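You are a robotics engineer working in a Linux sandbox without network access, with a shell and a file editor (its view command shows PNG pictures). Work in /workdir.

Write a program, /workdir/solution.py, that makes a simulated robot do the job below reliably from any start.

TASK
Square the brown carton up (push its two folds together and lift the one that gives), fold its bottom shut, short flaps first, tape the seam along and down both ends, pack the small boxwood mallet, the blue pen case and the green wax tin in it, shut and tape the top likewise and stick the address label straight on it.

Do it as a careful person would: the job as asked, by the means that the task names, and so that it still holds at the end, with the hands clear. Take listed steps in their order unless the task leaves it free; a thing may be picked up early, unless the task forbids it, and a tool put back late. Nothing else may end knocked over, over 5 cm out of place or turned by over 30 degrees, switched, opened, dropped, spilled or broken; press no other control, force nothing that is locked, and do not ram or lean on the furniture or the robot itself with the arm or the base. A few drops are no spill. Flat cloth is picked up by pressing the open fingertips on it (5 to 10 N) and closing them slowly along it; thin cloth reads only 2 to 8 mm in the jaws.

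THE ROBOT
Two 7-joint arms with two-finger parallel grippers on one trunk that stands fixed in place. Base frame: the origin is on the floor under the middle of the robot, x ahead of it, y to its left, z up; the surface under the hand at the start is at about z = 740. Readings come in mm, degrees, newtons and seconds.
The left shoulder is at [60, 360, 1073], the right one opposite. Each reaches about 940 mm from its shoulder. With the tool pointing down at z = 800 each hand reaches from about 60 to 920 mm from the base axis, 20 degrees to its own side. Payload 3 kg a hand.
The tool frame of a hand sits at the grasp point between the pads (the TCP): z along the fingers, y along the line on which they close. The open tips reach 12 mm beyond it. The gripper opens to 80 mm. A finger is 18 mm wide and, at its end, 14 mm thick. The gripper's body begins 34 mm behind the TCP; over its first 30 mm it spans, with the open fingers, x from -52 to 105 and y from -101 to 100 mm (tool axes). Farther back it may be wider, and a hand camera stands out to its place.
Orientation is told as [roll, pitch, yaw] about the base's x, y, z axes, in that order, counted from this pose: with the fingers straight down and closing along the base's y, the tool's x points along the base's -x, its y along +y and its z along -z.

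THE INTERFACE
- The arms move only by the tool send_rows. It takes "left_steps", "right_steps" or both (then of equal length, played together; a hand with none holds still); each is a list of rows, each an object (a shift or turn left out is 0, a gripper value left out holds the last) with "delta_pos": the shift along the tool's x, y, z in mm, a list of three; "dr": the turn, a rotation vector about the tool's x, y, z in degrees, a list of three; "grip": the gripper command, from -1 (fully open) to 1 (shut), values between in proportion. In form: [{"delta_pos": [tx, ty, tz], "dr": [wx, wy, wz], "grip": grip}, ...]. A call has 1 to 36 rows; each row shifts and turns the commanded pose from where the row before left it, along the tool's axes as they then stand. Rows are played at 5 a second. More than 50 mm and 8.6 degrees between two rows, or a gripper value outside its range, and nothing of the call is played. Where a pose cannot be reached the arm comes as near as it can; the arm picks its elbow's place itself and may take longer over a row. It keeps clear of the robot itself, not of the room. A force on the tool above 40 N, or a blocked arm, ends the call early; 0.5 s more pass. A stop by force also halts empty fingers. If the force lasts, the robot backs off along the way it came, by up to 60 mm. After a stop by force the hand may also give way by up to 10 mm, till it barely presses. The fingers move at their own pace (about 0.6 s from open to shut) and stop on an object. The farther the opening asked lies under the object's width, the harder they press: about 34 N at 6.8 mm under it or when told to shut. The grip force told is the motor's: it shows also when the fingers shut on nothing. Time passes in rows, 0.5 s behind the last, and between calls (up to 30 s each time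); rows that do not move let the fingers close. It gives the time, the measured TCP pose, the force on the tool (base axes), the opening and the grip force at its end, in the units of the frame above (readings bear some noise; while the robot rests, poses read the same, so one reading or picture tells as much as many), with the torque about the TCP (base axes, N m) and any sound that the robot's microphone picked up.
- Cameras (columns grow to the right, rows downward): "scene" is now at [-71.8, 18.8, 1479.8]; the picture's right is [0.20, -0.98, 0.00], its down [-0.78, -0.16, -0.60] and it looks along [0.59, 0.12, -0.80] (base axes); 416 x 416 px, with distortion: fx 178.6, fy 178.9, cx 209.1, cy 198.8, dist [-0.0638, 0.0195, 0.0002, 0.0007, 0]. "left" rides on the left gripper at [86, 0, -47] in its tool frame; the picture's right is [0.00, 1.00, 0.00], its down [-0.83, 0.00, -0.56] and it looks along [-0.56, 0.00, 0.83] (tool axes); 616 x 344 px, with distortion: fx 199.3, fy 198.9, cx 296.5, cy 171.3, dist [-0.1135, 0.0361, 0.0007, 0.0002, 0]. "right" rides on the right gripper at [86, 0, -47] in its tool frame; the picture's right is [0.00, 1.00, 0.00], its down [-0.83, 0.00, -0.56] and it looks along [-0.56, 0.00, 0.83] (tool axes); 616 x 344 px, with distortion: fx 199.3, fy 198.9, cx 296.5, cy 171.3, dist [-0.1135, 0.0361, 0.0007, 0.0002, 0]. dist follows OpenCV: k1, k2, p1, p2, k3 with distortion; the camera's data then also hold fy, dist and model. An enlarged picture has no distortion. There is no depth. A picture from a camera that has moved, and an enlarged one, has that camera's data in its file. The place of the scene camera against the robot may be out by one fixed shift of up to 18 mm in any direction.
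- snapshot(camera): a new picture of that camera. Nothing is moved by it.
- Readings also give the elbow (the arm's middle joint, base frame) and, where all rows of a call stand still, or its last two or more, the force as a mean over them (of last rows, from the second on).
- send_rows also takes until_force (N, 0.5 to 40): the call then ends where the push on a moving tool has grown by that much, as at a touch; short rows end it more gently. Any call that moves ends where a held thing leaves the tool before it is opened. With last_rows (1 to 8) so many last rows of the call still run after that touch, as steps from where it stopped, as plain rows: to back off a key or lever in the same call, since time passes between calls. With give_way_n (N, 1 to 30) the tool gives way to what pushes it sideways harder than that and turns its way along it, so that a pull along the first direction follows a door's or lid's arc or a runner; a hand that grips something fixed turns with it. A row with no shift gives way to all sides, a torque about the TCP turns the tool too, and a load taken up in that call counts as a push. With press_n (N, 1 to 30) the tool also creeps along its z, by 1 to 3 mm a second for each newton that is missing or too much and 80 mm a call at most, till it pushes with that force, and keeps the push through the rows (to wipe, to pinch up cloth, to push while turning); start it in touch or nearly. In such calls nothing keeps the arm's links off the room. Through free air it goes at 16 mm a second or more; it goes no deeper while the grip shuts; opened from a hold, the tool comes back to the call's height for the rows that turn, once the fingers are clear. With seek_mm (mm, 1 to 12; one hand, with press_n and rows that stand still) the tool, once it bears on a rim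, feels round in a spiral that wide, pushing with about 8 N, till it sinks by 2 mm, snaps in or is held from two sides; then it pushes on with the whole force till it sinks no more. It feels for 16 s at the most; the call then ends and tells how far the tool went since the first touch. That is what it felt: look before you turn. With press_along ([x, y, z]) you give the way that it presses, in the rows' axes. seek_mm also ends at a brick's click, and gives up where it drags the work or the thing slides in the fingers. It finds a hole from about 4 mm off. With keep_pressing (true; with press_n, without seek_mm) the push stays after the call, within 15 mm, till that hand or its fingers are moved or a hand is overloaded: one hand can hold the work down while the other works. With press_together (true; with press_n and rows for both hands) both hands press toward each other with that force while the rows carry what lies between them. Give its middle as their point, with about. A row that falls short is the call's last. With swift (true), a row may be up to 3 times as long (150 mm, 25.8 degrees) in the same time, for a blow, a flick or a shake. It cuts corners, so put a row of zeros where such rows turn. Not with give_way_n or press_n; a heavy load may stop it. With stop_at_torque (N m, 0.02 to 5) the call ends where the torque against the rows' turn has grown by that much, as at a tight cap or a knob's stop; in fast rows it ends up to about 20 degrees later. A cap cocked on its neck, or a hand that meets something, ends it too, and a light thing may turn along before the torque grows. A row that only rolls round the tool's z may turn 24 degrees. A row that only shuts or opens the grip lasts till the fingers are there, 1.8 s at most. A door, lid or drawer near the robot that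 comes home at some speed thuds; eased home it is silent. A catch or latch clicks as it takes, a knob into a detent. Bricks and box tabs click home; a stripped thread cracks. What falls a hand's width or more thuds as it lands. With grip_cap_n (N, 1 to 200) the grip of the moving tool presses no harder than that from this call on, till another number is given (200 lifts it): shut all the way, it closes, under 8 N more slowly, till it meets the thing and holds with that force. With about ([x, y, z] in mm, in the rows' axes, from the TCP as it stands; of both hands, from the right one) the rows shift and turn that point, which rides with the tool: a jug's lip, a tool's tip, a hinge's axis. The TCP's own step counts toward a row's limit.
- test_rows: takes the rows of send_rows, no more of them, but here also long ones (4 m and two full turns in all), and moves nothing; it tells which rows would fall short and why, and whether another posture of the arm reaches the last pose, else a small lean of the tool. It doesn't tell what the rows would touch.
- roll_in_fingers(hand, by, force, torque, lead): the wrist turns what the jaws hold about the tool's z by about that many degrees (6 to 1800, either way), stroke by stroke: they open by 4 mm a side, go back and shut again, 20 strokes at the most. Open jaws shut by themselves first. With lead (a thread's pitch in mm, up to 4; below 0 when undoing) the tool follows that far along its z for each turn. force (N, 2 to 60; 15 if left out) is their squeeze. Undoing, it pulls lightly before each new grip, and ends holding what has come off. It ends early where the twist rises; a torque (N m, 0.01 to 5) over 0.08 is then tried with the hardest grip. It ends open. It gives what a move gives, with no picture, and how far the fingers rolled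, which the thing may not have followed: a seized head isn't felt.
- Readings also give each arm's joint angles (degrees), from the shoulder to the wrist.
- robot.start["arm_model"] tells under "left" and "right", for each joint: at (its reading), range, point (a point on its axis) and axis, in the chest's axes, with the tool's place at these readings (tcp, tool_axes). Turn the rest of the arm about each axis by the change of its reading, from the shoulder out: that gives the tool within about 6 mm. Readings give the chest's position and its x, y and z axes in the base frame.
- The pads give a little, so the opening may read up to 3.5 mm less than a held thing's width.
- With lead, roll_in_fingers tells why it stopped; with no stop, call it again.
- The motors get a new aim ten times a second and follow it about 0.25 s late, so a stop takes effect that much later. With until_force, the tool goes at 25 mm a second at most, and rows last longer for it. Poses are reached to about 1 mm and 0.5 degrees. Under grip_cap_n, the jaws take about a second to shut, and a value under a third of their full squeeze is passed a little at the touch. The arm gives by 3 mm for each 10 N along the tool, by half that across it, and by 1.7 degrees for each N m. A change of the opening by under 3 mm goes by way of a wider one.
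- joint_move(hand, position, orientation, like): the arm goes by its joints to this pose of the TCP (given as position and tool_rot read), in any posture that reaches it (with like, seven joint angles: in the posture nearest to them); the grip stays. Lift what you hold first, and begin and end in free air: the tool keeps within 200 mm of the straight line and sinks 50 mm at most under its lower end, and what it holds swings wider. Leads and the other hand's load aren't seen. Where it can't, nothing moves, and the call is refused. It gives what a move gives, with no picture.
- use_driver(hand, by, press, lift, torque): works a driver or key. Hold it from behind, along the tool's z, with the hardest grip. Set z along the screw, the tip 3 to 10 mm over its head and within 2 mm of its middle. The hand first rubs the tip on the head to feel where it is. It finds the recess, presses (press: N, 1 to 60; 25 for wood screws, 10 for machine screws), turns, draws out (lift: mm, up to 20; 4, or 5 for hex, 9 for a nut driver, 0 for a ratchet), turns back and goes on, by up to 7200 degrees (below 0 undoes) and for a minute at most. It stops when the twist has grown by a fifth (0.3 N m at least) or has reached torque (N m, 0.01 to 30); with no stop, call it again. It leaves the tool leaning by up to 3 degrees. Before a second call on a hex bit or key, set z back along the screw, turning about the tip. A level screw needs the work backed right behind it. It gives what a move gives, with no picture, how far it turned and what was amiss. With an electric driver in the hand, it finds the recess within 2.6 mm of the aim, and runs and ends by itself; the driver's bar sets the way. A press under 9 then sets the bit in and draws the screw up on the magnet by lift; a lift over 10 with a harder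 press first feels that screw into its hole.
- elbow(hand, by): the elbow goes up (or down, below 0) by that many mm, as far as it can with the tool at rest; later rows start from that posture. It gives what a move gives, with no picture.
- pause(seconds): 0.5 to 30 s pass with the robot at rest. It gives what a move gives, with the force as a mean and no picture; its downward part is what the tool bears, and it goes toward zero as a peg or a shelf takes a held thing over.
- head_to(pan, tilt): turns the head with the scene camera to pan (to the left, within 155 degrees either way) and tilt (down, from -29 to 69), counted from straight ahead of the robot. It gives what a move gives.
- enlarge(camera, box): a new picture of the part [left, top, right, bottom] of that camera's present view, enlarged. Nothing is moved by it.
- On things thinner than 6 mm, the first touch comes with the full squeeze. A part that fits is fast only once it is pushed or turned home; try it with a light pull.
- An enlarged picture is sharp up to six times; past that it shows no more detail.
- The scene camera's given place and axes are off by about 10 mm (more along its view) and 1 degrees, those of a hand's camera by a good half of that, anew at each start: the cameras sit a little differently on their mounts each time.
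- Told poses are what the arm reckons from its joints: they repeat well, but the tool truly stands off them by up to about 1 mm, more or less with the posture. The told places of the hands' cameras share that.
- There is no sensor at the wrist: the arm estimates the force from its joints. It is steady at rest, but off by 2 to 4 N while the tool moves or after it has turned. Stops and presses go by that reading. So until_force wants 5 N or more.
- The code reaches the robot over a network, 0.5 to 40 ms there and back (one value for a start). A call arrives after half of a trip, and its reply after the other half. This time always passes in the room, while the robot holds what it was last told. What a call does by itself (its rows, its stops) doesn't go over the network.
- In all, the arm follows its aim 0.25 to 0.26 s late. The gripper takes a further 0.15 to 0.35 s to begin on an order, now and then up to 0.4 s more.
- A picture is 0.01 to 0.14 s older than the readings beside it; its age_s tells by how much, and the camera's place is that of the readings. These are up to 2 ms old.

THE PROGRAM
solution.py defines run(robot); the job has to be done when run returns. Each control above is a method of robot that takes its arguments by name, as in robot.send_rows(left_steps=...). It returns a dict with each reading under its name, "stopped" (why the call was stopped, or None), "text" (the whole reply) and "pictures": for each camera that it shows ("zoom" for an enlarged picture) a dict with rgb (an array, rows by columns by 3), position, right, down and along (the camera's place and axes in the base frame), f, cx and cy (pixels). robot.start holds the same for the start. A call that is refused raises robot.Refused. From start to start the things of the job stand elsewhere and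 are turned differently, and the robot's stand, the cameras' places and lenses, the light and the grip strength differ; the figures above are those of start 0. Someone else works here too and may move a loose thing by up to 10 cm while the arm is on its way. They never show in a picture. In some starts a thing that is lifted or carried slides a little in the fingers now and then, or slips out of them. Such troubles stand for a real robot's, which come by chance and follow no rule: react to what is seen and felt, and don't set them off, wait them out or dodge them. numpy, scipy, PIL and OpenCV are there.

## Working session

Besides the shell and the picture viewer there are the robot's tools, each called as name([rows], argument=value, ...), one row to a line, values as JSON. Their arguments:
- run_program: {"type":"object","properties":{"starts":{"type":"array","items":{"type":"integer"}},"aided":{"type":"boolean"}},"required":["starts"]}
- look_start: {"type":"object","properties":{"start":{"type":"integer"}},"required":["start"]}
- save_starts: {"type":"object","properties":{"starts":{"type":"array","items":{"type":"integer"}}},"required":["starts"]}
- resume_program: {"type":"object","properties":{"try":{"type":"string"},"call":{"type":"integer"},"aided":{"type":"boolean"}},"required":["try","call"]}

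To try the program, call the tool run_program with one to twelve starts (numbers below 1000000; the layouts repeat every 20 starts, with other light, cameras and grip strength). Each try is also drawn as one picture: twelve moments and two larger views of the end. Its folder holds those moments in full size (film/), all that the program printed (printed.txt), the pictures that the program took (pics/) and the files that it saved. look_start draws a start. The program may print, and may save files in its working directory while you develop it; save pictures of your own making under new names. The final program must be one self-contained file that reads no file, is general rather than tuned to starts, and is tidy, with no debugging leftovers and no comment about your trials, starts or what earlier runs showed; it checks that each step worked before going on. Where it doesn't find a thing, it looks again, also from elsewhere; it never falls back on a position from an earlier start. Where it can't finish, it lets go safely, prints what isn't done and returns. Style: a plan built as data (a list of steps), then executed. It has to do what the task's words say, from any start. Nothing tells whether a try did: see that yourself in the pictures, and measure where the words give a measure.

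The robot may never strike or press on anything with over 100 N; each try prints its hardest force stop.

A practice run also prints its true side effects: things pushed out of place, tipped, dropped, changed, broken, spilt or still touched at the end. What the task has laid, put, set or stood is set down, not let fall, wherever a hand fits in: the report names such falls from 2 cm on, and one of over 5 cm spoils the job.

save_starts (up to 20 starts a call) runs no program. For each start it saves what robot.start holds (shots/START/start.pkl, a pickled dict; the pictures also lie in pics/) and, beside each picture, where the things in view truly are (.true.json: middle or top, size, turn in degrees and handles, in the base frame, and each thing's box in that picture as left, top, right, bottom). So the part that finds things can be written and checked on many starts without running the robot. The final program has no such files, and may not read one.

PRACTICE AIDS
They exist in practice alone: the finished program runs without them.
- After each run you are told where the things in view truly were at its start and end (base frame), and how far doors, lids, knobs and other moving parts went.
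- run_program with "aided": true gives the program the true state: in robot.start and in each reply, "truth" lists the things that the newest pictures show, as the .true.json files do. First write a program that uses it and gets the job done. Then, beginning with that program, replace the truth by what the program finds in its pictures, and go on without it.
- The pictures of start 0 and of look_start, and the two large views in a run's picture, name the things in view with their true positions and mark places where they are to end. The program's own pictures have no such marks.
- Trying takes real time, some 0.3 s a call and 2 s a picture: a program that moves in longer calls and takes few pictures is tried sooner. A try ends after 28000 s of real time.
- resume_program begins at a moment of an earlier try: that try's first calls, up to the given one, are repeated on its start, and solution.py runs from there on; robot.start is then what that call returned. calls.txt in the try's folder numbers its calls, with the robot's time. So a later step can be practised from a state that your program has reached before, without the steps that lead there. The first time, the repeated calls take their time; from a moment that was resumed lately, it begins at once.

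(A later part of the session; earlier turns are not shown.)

```bash
cd /workdir && cat src/b1_room.py src/b2_see.py
```

```text
# ---------------------------------------------------------------- shapes and free room

LEAFLET_LEAN = 27.0
HEAD = vec(-70, 0, 1480)

# A block is (x, y, half length, half width, corner radius, height) in its thing's Place.
SHAPES = {
    "pen case": [(0, 0, 75, 20, 0, 24)],
    "tin": [(0, 0, 28, 28, 28, 24)],
    "mallet": [(-52, 0, 46, 27, 8, 54), (45, 0, 53, 14, 5, 42)],    # x toward the handle
    "feeder": [(26, 0, 59, 60, 0, 76), (0, 0, 57, 38, 0, 76)],      # from the label's middle, x away from its free end
    "gun": [(-88, -17, 66, 11, 0, 46), (35, 10, 53, 53, 53, 60), (70, -40, 84, 23, 0, 60)],
    "leaflet": [(98 + x / 2, 0, 98 - x / 2, 212, 0, 1.97 * (x + 12)) for x in range(0, 130, 12)],   # from its foot
    "table": [(0, 515, 2000, 500, 0, 2000), (1200, 0, 500, 2000, 0, 2000)],   # from its near left corner: the walls
    "flat carton": [(0, 0, 137, 206, 0, 13)],
    "open carton": [(0, 0, 124, 89, 0, 190), (0, 0, 122, 155, 0, 165)],
}


def lattice(xs, ys, zs, pitch=15):
    axes = [np.linspace(a, b, 2 + int(abs(b - a) / pitch)) for a, b in (xs, ys, zs)]
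    return np.stack(np.meshgrid(*axes), -1).reshape(-1, 3)


HAND = np.vstack([lattice((-20, 20), (-102, 102), (-34, -40)), lattice((-30, 30), (-102, 102), (-60, -95), 25),
                  lattice((-52, -30), (-16, 16), (-44, -82), 25), lattice((75, 110), (-22, 22), (-50, -85), 25),
                  lattice((-45, 45), (-45, 45), (-110, -260), 40)])
FLAT = lattice((-137, 137), (-206, 206), (5, 5), 20)[::2]
STANDING = lattice((-124, 124), (-89, 89), (5, 5), 20)[::2]


def hand_points(pose):
    finger = lattice((-10, 10), (pose.gap / 2, pose.gap / 2 + 15), (12, -34))
    return pose.p + np.vstack([HAND, finger, finger * (1, -1, 1)]) @ pose.R.T


def hands_at(*poses):
    return np.vstack([hand_points(pose) for pose in poses])


def outline(name, place):
    """Points all over a thing, at a low height."""
    points = []
    for x, y, a, b, radius, _ in SHAPES[name]:
        a, b = a - 0.2 * radius, b - 0.2 * radius
        points.append(lattice((x - a, x + a), (y - b, y + b), (5, 5))[::2])
    return place.at(np.vstack(points))


def clearance(points, things):
    """The least distance from the points to the things, a dict of Places; below 0 inside one."""
    least = np.inf
    for name, place in things.items():
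        local = (points - place.p) @ place.R
        for x, y, a, b, radius, height in SHAPES[name]:
            over = np.abs(local[:, :2] - (x, y)) - (a - radius, b - radius)
            beside = np.linalg.norm(np.maximum(over, 0), axis=1) + np.minimum(over.max(axis=1), 0) - radius
            least = min(least, np.maximum(beside, local[:, 2] - height).min())
    return least


def without(things, *names):
    return {name: place for name, place in things.items() if name not in names}


# ---------------------------------------------------------------- seeing

def cuboid(xs, ys, zs):
    return np.array([(x, y, z) for x in xs for y in ys for z in zs], float)


def rings(axis, centre, *sections):
    """Circles round an axis; a section is (way along the axis, radius)."""
    spokes = np.array([rot(axis, angle) @ Y for angle in range(0, 360, 12)])
    return np.vstack([vec(*centre) + way * axis + radius * spokes for way, radius in sections])


def on_leaflet(*points):
    return np.array([(up * sin(LEAFLET_LEAN), y, up * cos(LEAFLET_LEAN)) for y, up in points])


# Hues are log(red / green) and log(blue / green), less those of the table.
HUES = {"card": (0.18, -0.24), "tape": (0.35, -0.62), "yellow": (0.17, -0.82), "green": (-0.39, -0.29),
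        "navy": (-0.29, 0.49), "blue": (-0.40, 0.43)}

# How a thing looks: its colour, the turn after which it looks alike, the point that shows
# in the middle of its patch of colour, and its convex parts.
Look = namedtuple("Look", "colour period middle parts")
LOOKS = {
    "gun": Look("blue", 360, (36, 11, 55), [rings(Z, (36, 10.5, 0), (55, 38)), cuboid((-151.5, -23), (-26, -8), (14, 44))]),
    "feeder": Look("label", 180, (5, 0, 75), [cuboid((-57.5, 57.5), (-38, 38), (75.3,))]),
    "leaflet": Look("taped card", 360, on_leaflet((102, 53))[0],
                    [on_leaflet((117, 91), (55, 67), (55, 40), (86, 16), (149, 40), (149, 67)),
                     on_leaflet((-52, 15), (-52, 83), (-147, 83), (-147, 15)),
                     on_leaflet((178, 249), (126, 230), (126, 193), (178, 213))]),
    "pen case": Look("navy", 180, (0, 0, 12), [cuboid((-74.5, 74.5), (-19.5, 19.5), (0, 24))]),
    "tin": Look("green", 1, (0, 0, 12), [rings(Z, (0, 0, 0), (0, 26.5), (24, 27.5))]),
    "mallet": Look("yellow", 360, (-20, 0, 25),
                   [rings(X, (0, 0, 26.5), (-97, 22), (-90, 26.8), (-19, 24.8), (-8.5, 20)),
                    rings(X, (0, 0, 23.5), (-10, 11), (80, 13)), rings(X, (0, 0, 22), (78, 13), (89, 14.7), (95.5, 11))]),
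    "flat carton": Look("card", 180, (0, 0, 7),
                        [np.vstack([cuboid((-137, 141), (-203.5,), (8,)), cuboid((-137, 133), (203,), (0, 7))])]),
}

# The dark parts of an open hand, in its tool frame: both pads and the camera.
HAND_MARKS = [cuboid((-9.5, 9.5), (40, 49), (-4.6, 9.9)), cuboid((-9.5, 9.5), (-49, -40), (-4.6, 9.9)),
              vec(92.3, 0, -65.5) + cuboid(*[(-12, 12)] * 3) @ rot(Y, 34)]


def drawn(parts, shape):
    """The pixels that convex parts cover."""
    canvas = np.zeros(shape, np.uint8)
    for part in parts:
        cv2.fillConvexPoly(canvas, cv2.convexHull(np.round(16 * part).astype(np.int32)), 1, shift=4)
    return canvas


def sample(image, pixels):
    return ndimage.map_coordinates(image, np.moveaxis(pixels, -1, 0)[::-1], order=1, mode="nearest", output=float)


def outline_of(parts, shape):
    """Points along the outline of convex parts, as weights of the parts' corners, and the normals there."""
    corners, weights, normals, first = np.vstack(parts), [], [], 0
    for part in parts:
        hull = first + cv2.convexHull(part.astype(np.float32), returnPoints=False).ravel()
        first += len(part)
        for a, b in zip(hull, np.roll(hull, -1)):
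            side = corners[b] - corners[a]
            count = 1 + int(np.linalg.norm(side) / 4)
            weights.append(np.zeros((count, len(corners))))
            weights[-1][:, b] = (np.arange(count) + 0.5) / count
            weights[-1][:, a] = 1 - weights[-1][:, b]
            normals += [unit((side[1], -side[0]))] * count
    weights, normals = np.vstack(weights), np.array(normals)
    outer = sample(drawn(parts, shape), weights @ corners + 2.5 * normals) < 0.5
    return weights[outer], normals[outer]


class View:
    """A picture with its camera's data; error is the camera's turn and shift against what is told."""

    def __init__(self, picture, error, table_colour=(1, 1, 1)):
        self.picture, self.shape = picture, picture["rgb"].shape[:2]
        self.with_error(error)
        self.f, self.centre = vec(picture["f"], picture.get("fy", picture["f"])), vec(picture["cx"], picture["cy"]) - 0.5
        self.rgb = cv2.GaussianBlur(picture["rgb"].astype(np.float32), (0, 0), 0.7) + 4
        logs = np.log(self.rgb / table_colour)
        self.light, self.hue = logs[..., 1], logs[..., ::2] - logs[..., 1:2]

    def with_error(self, error):
        self.position = vec(*self.picture["position"]) + error[3:]
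        self.axes = Rotation.from_rotvec(error[:3], degrees=True).apply([self.picture[k] for k in ("right", "down", "along")])
        return self

    def stretch(self, flat):
        (k1, k2), r2 = self.picture.get("dist", (0, 0))[:2], np.minimum(np.sum(flat ** 2, axis=-1, keepdims=True), 3.5)
        return 1 + k1 * r2 + k2 * r2 ** 2

    def pixels(self, points):
        local = (points - self.position) @ self.axes.T
        flat = local[..., :2] / np.maximum(local[..., 2:], 10)
        return self.centre + self.f * flat * self.stretch(flat)

    def point(self, pixel, height):
        flat = seen = (pixel - self.centre) / self.f
        for _ in range(4):
            flat = seen / self.stretch(flat)
        ray = np.r_[flat, 1] @ self.axes
        return self.position + ray * (TABLE + height - self.position[2]) / ray[2]

    def mask(self, colour):
        """How much each pixel has that colour, from 0 to 1."""
        if colour in HUES:
            off = np.linalg.norm(self.hue - HUES[colour], axis=-1) / np.linalg.norm(HUES[colour])
            return np.clip(1.5 - (4 if colour in ("tape", "yellow") else 2) * off, 0, 1)
        if colour == "taped card":
            along, across = np.moveaxis(self.hue @ rot(Z, heading(HUES["card"]) - 3)[:2, :2], -1, 0)
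            return np.clip((along - 1.5 * np.abs(across)) / 0.14 - 0.5, 0, 1)
        grey = np.clip(3 - 8 * np.linalg.norm(self.hue, axis=-1), 0, 1)
        dark = np.clip(0.5 - (self.light + 0.6) / 0.4, 0, 1)
        if colour == "label":
            solid = np.uint8(ndimage.grey_opening(grey * dark, 2) > 0.5)
            hulls = map(cv2.convexHull, cv2.findContours(solid, cv2.RETR_EXTERNAL, cv2.CHAIN_APPROX_SIMPLE)[0])
            return (1 - dark) * drawn([hull for hull in hulls if np.ptp(hull, axis=0).max() < 0.25 * self.f[0]], self.shape)
        return grey * (dark if colour == "dark" else 1 - dark)

    def edges(self, mask, points, normals, reach):
        """How far along its normal from each point the mask ends in a sharp edge; nan where it does not."""
        steps = np.arange(-reach, reach + 0.1, 0.25)

        def fall(image, way):
            inner, outer = (sample(image, points[:, None] + (steps[:, None] + w) * normals[:, None]) for w in (-way, way))
            return inner - outer

        ends = (fall(mask, 3) + fall(mask, 4.5)) / 2
        sharp = np.linalg.norm([fall(self.rgb[..., k], 0.8) for k in range(3)], axis=0)
        rating = sharp * np.clip(4 * ends - 1.2, 0, 1) * (1 - 0.3 * np.abs(steps) / max(reach, 8))
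        return np.where(rating.max(axis=1) > 6, steps[rating.argmax(axis=1)], np.nan)

    def fit_outline(self, colour, model, values, reaches=(16, 10, 6, 4, 4)):
        """Changes values till the outline of the parts model(values) lies on the edges of that colour.

        Returns them and the share of the outline that does.
        """
        values, mask = vec(*values), self.mask(colour)
        for reach in reaches:
            weights, normals = outline_of([self.pixels(part) for part in model(values)], self.shape)
            points, *moved = (weights @ self.pixels(np.vstack(model(values + change))) for change in (0, *np.eye(len(values))))
            ways = self.edges(mask, points, normals, reach)
            seen = np.isfinite(ways)
            if seen.sum() < 10:
                return values, 0.0
            slopes = np.sum((moved - points) * normals, axis=-1).T
            fit = optimize.least_squares(lambda change: np.r_[slopes[seen] @ change - ways[seen], 0.2 * change],
                                         np.zeros(len(values)), loss="cauchy", f_scale=reach / 3)
            values = values + fit.x
        return values, np.sum(np.abs(fit.fun[:seen.sum()]) < 3) / len(seen)

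    def fit(self, look, guess):
        """The Place near guess where a thing of that look stands, and the share of its outline that is seen."""
        (x, y, yaw), share = self.fit_outline(look.colour, lambda v: [Place(*v).at(part) for part in look.parts],
                                              (guess.x, guess.y, guess.yaw))
        return Place(x, y, wrap(yaw, look.period)), share

    def best_shift(self, colour, parts):
        """The shift in pixels that lays the parts best on a patch of that colour."""
        inside = drawn([self.pixels(part) for part in parts], self.shape)
        match = signal.correlate(self.mask(colour), 2.0 * inside - cv2.dilate(inside, np.ones((11, 11))), "same")
        return np.unravel_index(match.argmax(), match.shape)[::-1] - vec(*self.shape[::-1]) // 2

    def find(self, look, place):
        """As fit, for a thing that may have been shifted from place."""
        middle = place.at(look.middle)
        pixel = self.pixels(middle) + self.best_shift(look.colour, [place.at(part) for part in look.parts])
        shifted = Place(*(place.p + self.point(pixel, look.middle[2]) - middle)[:2], place.yaw)
        return max((self.fit(look, guess) for guess in (place, shifted)), key=lambda fit: fit[1])

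    def candidates(self, look):
        """Places where a thing of that look may stand, the likeliest first."""
        mask = cv2.morphologyEx(np.uint8(self.mask(look.colour) > 0.5), cv2.MORPH_OPEN, np.ones((3, 3)))
        _, patches, sizes, middles = cv2.connectedComponentsWithStats(cv2.morphologyEx(mask, cv2.MORPH_CLOSE, np.ones((5, 5))))

        def match(place):
            inside = drawn([self.pixels(place.at(part)) for part in look.parts], self.shape)
            around = cv2.dilate(inside, np.ones((7, 7)))
            return np.sum(mask & inside) / (1 + np.sum(mask & around | inside))

        places = []
        for patch in 1 + np.argsort(-sizes[1:, cv2.CC_STAT_AREA])[:12]:
            x, y, _ = self.point(middles[patch], look.middle[2])
            if 150 < x < 1100 and abs(y) < 700:
                places.append(max((Place(x, y, yaw).moved(-look.middle[0], -look.middle[1]) for yaw in range(-180, 180, 10)), key=match))
        return sorted((place for place in places if match(place) > 0.35), key=match, reverse=True)


def colour_of_table(picture, xs, ys):
    view = View(picture, np.zeros(6))
    pixels = view.pixels(lattice(xs, ys, (TABLE, TABLE)))
    colours = np.array([sample(view.rgb[..., k], pixels) for k in range(3)]).T
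    return np.median(colours[colours[:, 2] > np.percentile(colours[:, 2], 35)], axis=0)


class HandEye:
    """A hand's camera. Made with the open hand high over the table: the pads show how it sits on its mount."""

    def __init__(self, arms, hand):
        self.arms, self.hand = arms, hand
        picture, pose = arms.picture(hand), arms.pose(hand)
        self.table_colour = colour_of_table(picture, (420, 650), (SIDE[hand] * 250, SIDE[hand] * 500))
        shift, share = View(picture, np.zeros(6), self.table_colour).fit_outline(
            "dark", lambda shift: [pose.p + (pad - shift) @ pose.R.T for pad in HAND_MARKS[:2]], np.zeros(3), (20, 16, 10, 6, 4))
        self.shift = shift * (share > 0.4)

    def look(self, points=None):
        return View(self.arms.picture(self.hand), np.r_[0, 0, 0, self.arms.pose(self.hand).R @ self.shift], self.table_colour)


class Eye:
    """Takes enlarged views with the scene camera and finds things in them."""

    def __init__(self, arms):
        self.arms, self.error, self.wide = arms, np.zeros(6), arms.picture("scene")
        self.table_colour = colour_of_table(self.wide, (420, 820), (-480, 480))

    def look(self, points, margin=40):
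        """A view of the points with about margin round them."""
        view = View(self.wide, self.error)
        pixels, size = view.pixels(np.vstack([points + margin * way for way in (X, -X, Y, -Y)])), vec(*view.shape[::-1])
        sides = np.round(size * np.clip(np.max(np.ptp(pixels, axis=0) / size), 1 / 7, 1))
        corner = np.round(np.clip((pixels.min(axis=0) + pixels.max(axis=0) - sides) / 2, 0, size - sides))
        reply = self.arms.call("enlarge", camera="scene", box=np.r_[corner, corner + sides].astype(int).tolist())
        return View(reply["pictures"]["zoom"], self.error, self.table_colour)

    def overview(self):
        return self.look(cuboid((200, 950), (-520, 570), (TABLE,)), 0)

    def follow(self, look, place):
        """Looks closely where a thing is thought to be; returns its Place and the share of its outline seen."""
        for _ in range(3):
            last, (place, share) = place, self.look(place.at(np.vstack(look.parts))).find(look, place)
            if np.linalg.norm(place.p - last.p) < 25:
                break
        return place, share

    def spot_hand(self, hand):
        """A view of the open hand, its TCP and the pixel where that shows; None if the hand is not made out."""
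        pose = self.arms.pose(hand)
        view = self.look(pose.p, 100)

        def marks(shift):
            return [pose.p + part @ pose.R.T + shift @ view.axes[:2] for part in HAND_MARKS]

        found = view.best_shift("dark", marks(np.zeros(2)))
        shift, share = view.fit_outline("dark", marks, found * (view.axes[2] @ (pose.p - view.position)) / view.f)
        return (view, pose.p, view.pixels(pose.p + shift @ view.axes[:2])) if share > 0.5 else None

    def adjust(self, spots):
        """Finds the camera's error from spots of the hands. Returns how many of them agree with it."""
        def misses(error):
            return np.array([(view.with_error(error).pixels(point) - pixel) * 800 / view.f for view, point, pixel in spots])

        self.error = optimize.least_squares(lambda error: np.r_[misses(error).ravel(), error / (3, 3, 3, 40, 40, 40)],
                                            self.error, loss="soft_l1", f_scale=0.7).x
        return np.sum(np.linalg.norm(misses(self.error), axis=1) < 1.5)


class Sighting(Place):
    """Where a thing was seen. Just before it is touched, confirm looks whether it is still there."""

    def __init__(self, place, look, eye):
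        super().__init__(place.x, place.y, place.yaw)
        self.look, self.eye = look, eye

    def confirm(self):
        if self.eye:
            place, share = self.eye.look(self.at(np.vstack(self.look.parts))).find(self.look, self)
            log('  confirm', self.look.colour, diff(place, self), '%.2f' % share)  # DEV
            if share > 0.3 and np.linalg.norm(place.p - self.p) > 14:
                raise Failed("it is no longer where it was seen")


def table_corner(view):
    """The table's near left corner, from the steepest rises of light across its two edges."""
    def edge(ways, across, spread):
        light = np.exp(2 * sample(view.light, view.pixels(ways[:, None, None] * across + spread + TABLE * Z)))
        return ways[np.argmax(ndimage.gaussian_filter1d(np.percentile(light, 75, axis=1), 2, order=1))]

    front = edge(np.arange(150, 520, 3), X, np.outer(np.arange(-450, 450, 10), Y))
    return Place(front, edge(np.arange(720, 440, -3), Y, np.outer(front + np.arange(250, 550, 10), X)))


def survey(view, names, known):
    """The Places of those of the named things that the view shows apart from the known things."""
    found = {}
    for name in names:
        look = LOOKS[name]
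        fits = [(place, share) for place, share in (view.fit(look, guess) for guess in view.candidates(look)[:4])
                if share > 0.6 and clearance(place.at([look.middle]), {**known, **found}) > 10]
        if fits:
            found[name] = max(fits, key=lambda fit: fit[1])[0]
    return found


def park(arms, hands=HANDS):
    """Takes the open hands out of the scene camera's way, with their last joints as they are."""
    def parked(hand):
        model, home = arms.model[hand], Pose(vec(420, SIDE[hand] * 350, TABLE + 380), tool_axes(-X), 80)
        return home._replace(R=model.forward(np.r_[model.posture(home)[:6], arms.joints(hand)[6]])[0].R)

    hover(arms, 295, **{hand: parked(hand) for hand in hands})


def calibrate(arms, eye):
    """Shows the scene camera both hands at several places and takes its error from that."""
    spots = []
    for places in (((450, 230, 280), (400, -150, 280)), ((420, 330, 130), (360, -330, 130)),
                   ((420, 130, 130), (400, -150, 130)), ((640, 200, 130), (520, -420, 130))):
        arms.move(*(Pose(vec(x, y, TABLE + z), tool_axes(unit((-x, -y, 0)), -15), 80) for x, y, z in places), dwell=2)
        spots += filter(None, map(eye.spot_hand, HANDS))
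        agreeing = eye.adjust(spots) if spots else 0
    if agreeing < 4:
        raise Failed("the scene camera does not make out the hands")
```

```bash
cd /workdir && cat src/c1_skills.py src/c2_square.py
```

```text
# ---------------------------------------------------------------- the carton

HALF_LENGTH, HALF_WIDTH = 122.0, 87.0   # from the middle to the walls' middle planes
CARD, FLAP = 3.5, 85.0
RIM_UPSIDE_DOWN, RIM_UPRIGHT = 187.0, 104.0   # height of the upper long flaps' creases
SHORT_DROP = 4.0                              # the short flaps' creases lie this much lower


def on_flap(out, crease, angle, lean, reach, off=0.0, inside=False):
    """Both fingertips on a flap that is folded inward by angle, reach from its crease."""
    side = -1 if inside else 1
    along, normal = Z * cos(angle) - out * sin(angle), side * (Z * sin(angle) + out * cos(angle))
    R = tool_axes(out, lean)
    contacts = [(reach, R @ vec(-9 * side, 0, 12)), (reach - 18, R @ vec(9 * side, 0, 12)),
                (FLAP, R @ vec(-9 * side, 0, 12 - FLAP + reach))]
    distance, corner = min(contacts, key=lambda contact: normal @ contact[1])
    return Pose(crease + distance * along - corner + (CARD / 2 + off) * normal, R, 60)


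def on_long_flap(hand, rim, angle, off=0.0, inside=False):
    out = SIDE[hand] * Y
    lean, reach = (20, 65) if inside else (35, np.interp(angle, [-53, -15, 40], [68, 72, 60]))
    return on_flap(out, HALF_WIDTH * out + rim * Z, angle, lean, reach, off, inside)


def on_short_flap(end, rim, angle, off=0.0):
    """At the far end (1) the hand begins upright, as the arm is nearly stretched there."""
    lean = np.interp(angle, [0, 40], [0, 15]) if end > 0 else 22
    return on_flap(end * X, HALF_LENGTH * end * X + (rim - SHORT_DROP) * Z, angle, lean, 62, off)


def sweep(first, last, step=5.0):
    return np.linspace(first, last, int(np.ceil(abs(last - first) / step)) + 1)


def both(arms, place, way, **options):
    """Moves both hands; way(hand) gives a hand's poses in place."""
    arms.move(*([place(pose) for pose in way(hand)] for hand in HANDS), **options)


def hover(arms, height, **goals):
    """Takes hands over their goals without going below height, and sets their wrists and elbows right."""
    def raised(hand, pose):
        return arms.model[hand].within_reach(pose.plus(Z * max(0, TABLE + height - pose.p[2])))

    low = {hand: raised(hand, arms.aim[hand]) for hand in goals if arms.aim[hand].p[2] < TABLE + height - 5}
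    if low:
        arms.move(**low)
    goals = {hand: raised(hand, goal) for hand, goal in goals.items()}
    for hand, goal in goals.items():
        arms.turn_wrist(hand, goal)
    arms.move(**goals, step=48, turn=8.5)
    for hand in goals:
        arms.set_elbow(hand)


def spread_long_flaps(arms, box, rim):
    def way(hand):
        def at(angle, off=0.0):
            return on_long_flap(hand, rim, angle, off, inside=True)
        return ([at(0, 14)] + [at(a) for a in sweep(0, -98)] + [at(-98)] * 6
                + [at(a, 4) for a in sweep(-95, -45, 10)] + [at(-45, 4).plus(70 * Z)])

    hover(arms, rim + 125, **{hand: box(way(hand)[0]) for hand in HANDS})
    box.confirm()
    both(arms, box, way)


def fold_short_flaps(arms, box, rim):
    far = "left" if box.at(HALF_LENGTH * X)[1] > 0 else "right"

    def at(hand, angle, off=0.0):
        return on_short_flap(1 if hand == far else -1, rim, angle, off)

    hover(arms, rim + 115, **{hand: box(at(hand, 0, 18)) for hand in HANDS})
    box.confirm()
    both(arms, box, lambda hand: [at(hand, 0, 18)] + [at(hand, a) for a in sweep(0, 110)])
    arms.wait(15)
    both(arms, box, lambda hand: [at(hand, a, 4) for a in sweep(105, 55, 10)] + [at(hand, 20, 4).plus(45 * Z)])


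def fold_long_flaps(arms, box, rim):
    def halfway(hand):
        beside = on_long_flap(hand, rim, -53, 15)
        return [box(pose) for pose in [beside.plus(33 * SIDE[hand] * Y), beside]
                + [on_long_flap(hand, rim, a) for a in sweep(-53, 45)]]

    on_shorts = box(Pose(vec(0, 30, rim - 6), tool_axes(Y), 80))
    hover(arms, rim + 110, left=on_shorts, right=halfway("right")[0])
    box.confirm()
    arms.move(on_shorts.plus(50 * Z), halfway("right")[0])
    arms.move(on_shorts, halfway("right")[1], step=8)
    arms.go("right", halfway("right")[2:])
    arms.go("left", box(Pose(vec(0, 45, rim + 90), tool_axes(Y), 60)), step=15)
    hover(arms, rim + 110, left=halfway("left")[0])
    arms.go("left", halfway("left"))
    both(arms, box, lambda hand: [on_long_flap(hand, rim, a) for a in sweep(50, 92)])
    arms.wait(10)
    both(arms, box, lambda hand: [on_long_flap(hand, rim, a, 4) for a in sweep(85, 40)]
         + [on_long_flap(hand, rim, 40, 4).plus(60 * Z)])


# ---------------------------------------------------------------- the tape gun

# The gun's frame as it lies: x toward its head, y toward the side of its roll.
GUN_GRIP = Pose(vec(-42, -17, 31), tool_axes(-X, -10))
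ROLLER, ROLLER_RADIUS, GUN_HANDLE = vec(141.5, -50.5, 29), 12.0, 22.0


def holding_gun(x, z, pitch):
    """The hand that has the roller at (x, z) over the seam, the gun's head pitched down by pitch."""
    head = rot(Y, pitch) @ X
    axes = np.column_stack([head, np.cross(-Y, head), -Y])
    return Pose(vec(x, 0, z) + axes @ (GUN_GRIP.p - ROLLER), axes @ GUN_GRIP.R)


def take_gun(arms, gun, grip):
    hover(arms, 300, right=grip.with_gap(52))
    arms.go("right", grip.plus(55 * Z))
    gun.confirm()
    arms.go("right", grip, step=15)
    arms.grasp("right", GUN_HANDLE)
    arms.shift("right", 20 * Z, step=5)


def handle_in_view(eye):
    """Two widths of the held gun's handle and the row where it ends, in pixels; they change if it slides."""
    hue = eye.look().hue[:, 200:400]
    widths = np.clip((hue[..., 1] - hue[..., 0]) / 0.2 - 1.2, 0, 1).sum(axis=1)
    return vec(np.median(widths[10:50]), np.median(widths[160:200]), np.sum(np.clip(widths[200:] / 30, 0, 1)))


def set_gun_down(arms, grip):
    arms.go("right", grip.plus(25 * Z))
    arms.try_move(right=grip, step=4, until_force=12)
    arms.grip("right", 52)
    arms.shift("right", 200 * Z)


def press_flaps(arms, box, rim):
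    """The left hand holds both long flaps shut, one fingertip on each."""
    R = tool_axes(-X, 25)

    def at(angle):
        tip = vec(-75, 0, rim + 57 * cos(angle) + CARD / 2 * sin(angle))
        return box(Pose(tip - R @ vec(9, 0, 12), R, min(80, 2 * (HALF_WIDTH - 57 * sin(angle)))))

    hover(arms, rim + 110, left=at(55))
    box.confirm()
    arms.go("left", [at(55).plus(25 * Z)] + [at(a) for a in sweep(55, 96, 4)], dwell=3)


def feel_for_top(arms, at):
    """Lowers the roller, at(z), step by step; returns the z at which it first touches."""
    z = 7.5
    arms.go("right", at(z), step=5, dwell=3)
    free = arms.force("right")[2]
    while z > -12:
        z -= 1.5
        arms.go("right", at(z), dwell=2)
        push = arms.force("right")[2] - free
        if push > 2.5:
            return z + 0.22 * push
    return z


def run_tape(arms, box, rim, check_grip):
    wall, top = HALF_LENGTH + CARD / 2 + ROLLER_RADIUS, rim + CARD / 2 + ROLLER_RADIUS
    longer = 0.0

    def gun(x, z, pitch):
        return box(holding_gun(x - longer * cos(pitch), z + longer * sin(pitch), pitch))

    arms.go("right", [gun(wall + 14, rim + 35, 80).plus(-130 * Y), gun(wall + 14, rim - 45, 80)])
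    check_grip()
    arms.go("right", gun(wall - 7, rim - 45, 80), step=3, dwell=3)
    arms.go("right", gun(wall - 7, rim - 5, 80), step=6, dwell=1)
    arms.go("right", [gun(wall - 8, rim + 4, 78), gun(wall - 13, rim + 10, 75), gun(120, top + 4, 70)], step=4, turn=1.5)
    longer = feel_for_top(arms, lambda z: gun(119, top + z, 70)) / sin(70)
    arms.go("right", gun(66, top - 1.3, 70), step=6, dwell=1)

    R = tool_axes(Y, 35)
    hold = box(Pose(vec(20, 62, rim + CARD / 2) - R @ vec(9, 0, 12), R, 80))
    arms.shift("left", vec(-10, 0, 30), step=10)
    arms.shift("left", vec(-20, 20, 50))
    arms.swing("left", hold.plus(vec(-70, 60, 70)))
    arms.go("left", [hold.plus(vec(-70, 60, 60)), hold.plus(vec(0, 15, 15))])
    arms.go("left", [hold.plus(5 * Z), hold.plus(-7 * Z)], step=5, dwell=1)

    arms.go("right", [gun(x, top - np.interp(x, [-60, 66], [2.5, 1.3]), np.interp(x, [-100, 66], [41, 70]))
                      for x in sweep(60, -120, 9)], dwell=1)
    arms.go("right", [gun(-wall - 2, rim + 9, 41), gun(-wall - 5, rim - 4, 41)], step=4, dwell=2)
    arms.go("right", gun(-wall + 5, rim - 6, 41), step=3, dwell=2)
    arms.go("right", gun(-wall + 5, rim - 47, 41), step=5, dwell=2)
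    arms.heard.clear()
    for push, pitch in product((5, 9), range(46, 70, 5)):
        blade = max(0, 27 * sin(pitch) - 11 * cos(pitch) - ROLLER_RADIUS)
        arms.go("right", gun(-wall + push - blade, rim - 47, pitch), turn=1.5, dwell=2)
        if "snap" in arms.heard:
            break
    arms.go("right", gun(-wall - 22 - blade, rim - 47, max(pitch, 56)), step=4)


def tape_seam(arms, box, rim, gun, home, eye):
    """Takes the gun, tapes the seam and lays the gun down at home. With an eye, it minds how the gun sits."""
    def check_grip():
        log('  handle', I(handle_in_view(eye) - handle) if eye else '')  # DEV
        if eye and np.any(np.abs(handle_in_view(eye) - handle) > (8, 6, 12)):
            raise Failed("the gun has slid in the fingers")

    press_flaps(arms, box, rim)
    take_gun(arms, gun, gun(GUN_GRIP))
    handle = eye and handle_in_view(eye)
    try:
        arms.shift("right", (rim + 70) * Z)
        run_tape(arms, box, rim, check_grip)
    finally:
        if "right" in arms.holding:
            arms.move(arms.aim["left"].plus(60 * Z), arms.aim["right"].plus(100 * Z))
            arms.go("right", [box(holding_gun(-40, rim + 55, 80)).plus(-150 * Y), home(GUN_GRIP).plus((rim + 90) * Z)])
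            set_gun_down(arms, home(GUN_GRIP))


def squeezing(hand, height, lean, camera_up, off=-5.0):
    """The edges of both fingertips on a long wall."""
    out = SIDE[hand] * Y
    R = tool_axes(-out, -lean) if camera_up else tool_axes(out, lean)
    edge = R @ vec(9 if camera_up else -9, 0, 12)
    return Pose((HALF_WIDTH + CARD / 2 + off) * out + height * Z - edge, R, 80)


def move_box(arms, box, rim, spread, way):
    """Carries the carton through the Places of way: by its long flaps if they are spread, else by its walls."""
    def taking(hand):
        if not spread:
            return [squeezing(hand, rim - 15, 25, False, off) for off in (25, 4, -5)]
        R = rot(X, -50 * SIDE[hand]) @ tool_axes(-X)
        return [Pose(vec(0, SIDE[hand] * HALF_WIDTH, rim) - reach * R[:, 2], R, gap) for reach, gap in ((125, 50), (72, 50), (72, 0))]

    hover(arms, rim + 110, **{hand: box(taking(hand)[0]) for hand in HANDS})
    box.confirm()
    both(arms, box, lambda hand: taking(hand)[:1])
    both(arms, box, taking, step=6, dwell=4)
    arms.move(*([place(taking(hand)[-1].plus(7 * Z)) for place in way] for hand in HANDS), step=8, turn=2)
    both(arms, way[-1], lambda hand: taking(hand)[-1:], step=3, dwell=2)
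    both(arms, way[-1], lambda hand: taking(hand)[1:2], step=6, dwell=3)
    both(arms, way[-1], lambda hand: taking(hand)[:1], step=12)


def turn_over(arms, box, goal):
    """Squeezes the long walls between the fingertips of both hands and rolls the carton over."""
    def rolled(hand, angle):
        level = squeezing(hand, 230, 90, True)
        return level._replace(R=rot(Y, -angle) @ level.R)

    hover(arms, 260, **{hand: box(squeezing(hand, 110, 50, True, 40)) for hand in HANDS})
    box.confirm()
    both(arms, box, lambda hand: [squeezing(hand, 110, 50, True, 15)])
    both(arms, box, lambda hand: [squeezing(hand, 110, 50, True)], step=3, dwell=2)
    try:
        both(arms, box, lambda hand: [squeezing(hand, 130, 50, True)], step=6)
        both(arms, box, lambda hand: [squeezing(hand, 130 + 2.5 * (a - 50), a, True) for a in sweep(50, 90, 4)])
        both(arms, goal, lambda hand: [rolled(hand, 0)], step=10, turn=2)
        both(arms, goal, lambda hand: [rolled(hand, a) for a in sweep(0, 180, 6)])
        both(arms, goal, lambda hand: [squeezing(hand, np.interp(a, [30, 90], [128, 230]), a, False) for a in sweep(90, 30, 4)])
        both(arms, goal, lambda hand: [squeezing(hand, 106, 30, False)], step=3, dwell=2)
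    except Failed:
        down = max(0, arms.aim["left"].p[2] - TABLE - 115)
        arms.try_move(*(arms.aim[hand].plus(-down * Z) for hand in HANDS), step=5, until_force=8)
        raise
    both(arms, goal, lambda hand: [squeezing(hand, 107, 30, False, 25)], step=8)
    both(arms, goal, lambda hand: [squeezing(hand, 230, 30, False, 30)])


# ---------------------------------------------------------------- squaring the carton up

# The flat carton's Place: its middle, x away from the bottom flaps. The right fold is the one that gives.
LEFT_FOLD, LONG_WALL, SHORT_WALL, TUBE = 205.0, 240.0, 170.0, 272.0
FLAT_ANGLE, CARRY_ANGLE, SQUARE_ENOUGH, OVERBEND = 2.2, 38.0, 81.0, 135.0


def tube_corners(angle):
    """The corners of the lying carton with its short walls raised by angle."""
    lower = cuboid((-TUBE / 2, TUBE / 2), (LEFT_FOLD + 2, LEFT_FOLD - LONG_WALL - 2), (0,))
    return np.vstack([lower, lower + vec(0, -SHORT_WALL * cos(angle), SHORT_WALL * sin(angle) + CARD)])


def at_left_fold(angle, off=0.0):
    """The left hand backs off as the wall comes up, to keep its body clear of it."""
    up = np.interp(angle, [56, 72], [0, 32])
    back = max(0, *(43 - (height + up) * cos(angle) / sin(angle) for height in (56, 94)))
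    beside = np.interp(angle, [12, 30, 45, 60, 85, 94], [6, 9, 10, 14, 11, 10])
    return Pose(vec(0, LEFT_FOLD + beside + back + off, 15.3 + up), tool_axes(Y), 60)


def at_right_fold(angle, off=0.0):
    """The right fingers lift their fold, which then nests between them and the palm to be pushed over.

    They lean away while they slide down, or the step above the pads would catch on the fold.
    """
    fold = vec(0, LEFT_FOLD - LONG_WALL - SHORT_WALL * cos(angle), 2 + SHORT_WALL * sin(angle))
    tilt = rot(X, -np.interp(angle, [72, 84, 90, 94, 117], [0, -12, -7, 0, 25]))
    normal = rot(X, 90 - angle) @ -Y if angle > 80 else tilt @ -Y
    beside = np.interp(angle, [12, 30], [-3, 2]) + off - min(normal @ tilt @ vec(0, 9, z) for z in (-12, 34))
    palm = min((tilt @ vec(0, y, z))[2] for y, z in ((10, 34), (20, 35), (52, 44)))
    z = np.interp(angle, [8, 20, 84, 91, 97, 108, 115], [41.5, 40.5, 40, 5, 1.5, 0, 1.7]) + (off if angle > 80 else 0) - palm
    y = (beside - normal[2] * z) / normal[1] + np.interp(angle, [97, 135], [0, 10])
    return Pose(fold + vec(0, y, z), tilt @ tool_axes(-Y), 60)


def at_fold(hand, angle, off=0.0):
    return (at_left_fold if hand == "left" else at_right_fold)(angle, off)


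def slide_flat(arms, flat, way):
    """Presses the fingertips of both hands on the flat carton and leads it through the Places of way."""
    def on(hand, place, height):
        R = rot(Y, forward) @ tool_axes(SIDE[hand] * Y, 14)
        return place.moved(yaw=-(way[0].yaw + way[-1].yaw) / 2)(Pose(vec(0, SIDE[hand] * 95, 14 + 0.45 * forward + height), R, 30))

    forward = np.interp(min(flat.x, way[-1].x), [360, 480], [18, 0])   # keeps the wrists bent close to the trunk
    hover(arms, 160, **{hand: on(hand, flat, 0) for hand in HANDS})
    arms.move(*(on(hand, flat, 40) for hand in HANDS))
    flat.confirm()
    heights = {hand: 9 + feel(arms, hand, on(hand, flat, 9), 4) for hand in HANDS}
    arms.move(*([on(hand, place, heights[hand]) for place in way] for hand in HANDS), step=10)
    arms.move(*(on(hand, way[-1], 100) for hand in HANDS))


def squeeze(arms, place):
    """How hard the hands push toward each other across place."""
    return (arms.force("left") - arms.force("right")) @ place.R[:, 1] / 2


def open_flat(arms, flat, angle, lying):
    """Pushes the folds together, lifts the right one from angle and carries the half-open carton to lying."""
    hover(arms, 110 + SHORT_WALL * sin(angle), **{hand: flat(at_fold(hand, angle, 12)) for hand in HANDS})
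    both(arms, flat, lambda hand: [at_fold(hand, angle, 12).plus(20 * Z)], step=25)
    flat.confirm()
    both(arms, flat, lambda hand: [at_fold(hand, angle, 12)], step=7, dwell=3)
    free, press = squeeze(arms, flat), 0.0
    angles = sweep(angle + 2.4, max(angle + 4, CARRY_ANGLE), 1.5)
    both(arms, flat, lambda hand: [at_fold(hand, angle), at_fold(hand, angles[0])], step=2, dwell=2)
    while angle < 6 and press < 15 and squeeze(arms, flat) - free < 24:
        press += 1.5
        both(arms, flat, lambda hand: [at_fold(hand, angles[0], -press)], dwell=2)

    def lifting(hand):
        return [at_fold(hand, a, np.interp(a, [6, 14], [-press, 0])) for a in angles]

    both(arms, flat, lifting, dwell=2)
    if squeeze(arms, flat) - free > 14:
        both(arms, flat, lambda hand: lifting(hand)[::-1] + [at_fold(hand, angle), at_fold(hand, angle, 12)])
        raise Failed("the carton tips up instead of opening")
    arms.move(*([flat.toward(lying, share)(at_fold(hand, angles[-1])) for share in sweep(0, 1, 0.2)] for hand in HANDS), step=8)
    return angles[-1]


def overbend(arms, lying, angle):
    """Raises the walls from angle to well past square, so that they spring back to square."""
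    both(arms, lying, lambda hand: [at_fold(hand, a) for a in (*sweep(angle, 82, 3), *sweep(84, 94, 0.7))], dwell=2)
    arms.go("left", [lying(at_left_fold(94, off)).plus(up * Z) for off, up in ((6, 0), (10, 60), (60, 160), (160, 220))])
    arms.go("right", [lying(at_right_fold(a)) for a in sweep(96, OVERBEND, 1.5)], dwell=2)
    arms.wait(22)
    arms.go("right", [lying(at_right_fold(a, np.interp(a, [100, 135], [7, 0]))) for a in sweep(133, 94, 3)])
    arms.go("right", [lying(at_right_fold(94, 7).plus(vec(0, y, z))) for y, z in ((-20, 5), (-40, 10), (-50, 80))], step=15)


def stood_up(lying):
    return lying.moved(21, LEFT_FOLD - LONG_WALL / 2, 90)


def stand_up(arms, lying, angle, way):
    """Hooks the upper bottom flap, tips the carton on its far end and carries it through the Places of way."""
    height = SHORT_WALL * sin(angle) + 2

    def at(tip, under=0.0, gap=None):
        R = rot(Y, max(tip, 45) - 90) @ tool_axes(-Y)
        flap = vec(TUBE / 2, LEFT_FOLD - LONG_WALL / 2 - SHORT_WALL * cos(angle), 0) + rot(Y, tip) @ vec(10 - TUBE, 0, height)
        drawn_back = vec(np.interp(tip, [45, 90], [0, -202]), 0, np.interp(tip, [45, 55], [0, 10]))
        return lying(Pose(flap + drawn_back - under * R[:, 1], R, gap))

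    before = at(0, 40, 80).plus(vec(-30, 0, -15))
    hover(arms, 260, right=before.plus(-20 * X))
    arms.go("right", before.plus(vec(-20, 0, 20)))
    lying.confirm()
    arms.go("right", [before, before.plus(25 * X)], step=12)
    arms.go("right", [at(a, np.interp(a, [10, 45], [40, 6]), np.interp(a, [10, 45], [80, 12])) for a in sweep(0, 45, 3)])
    arms.go("right", at(45, 0, 0), dwell=3)
    arms.go("right", [at(a) for a in sweep(48, 90, 3)])
    arms.go("right", [box(Pose(vec(0, -SHORT_WALL / 2, TUBE), tool_axes(-X))) for box in way], step=12, turn=5)
    arms.shift("right", -7 * Z, step=3)
    arms.grip("right", 30)
    arms.shift("right", 60 * Z)
```

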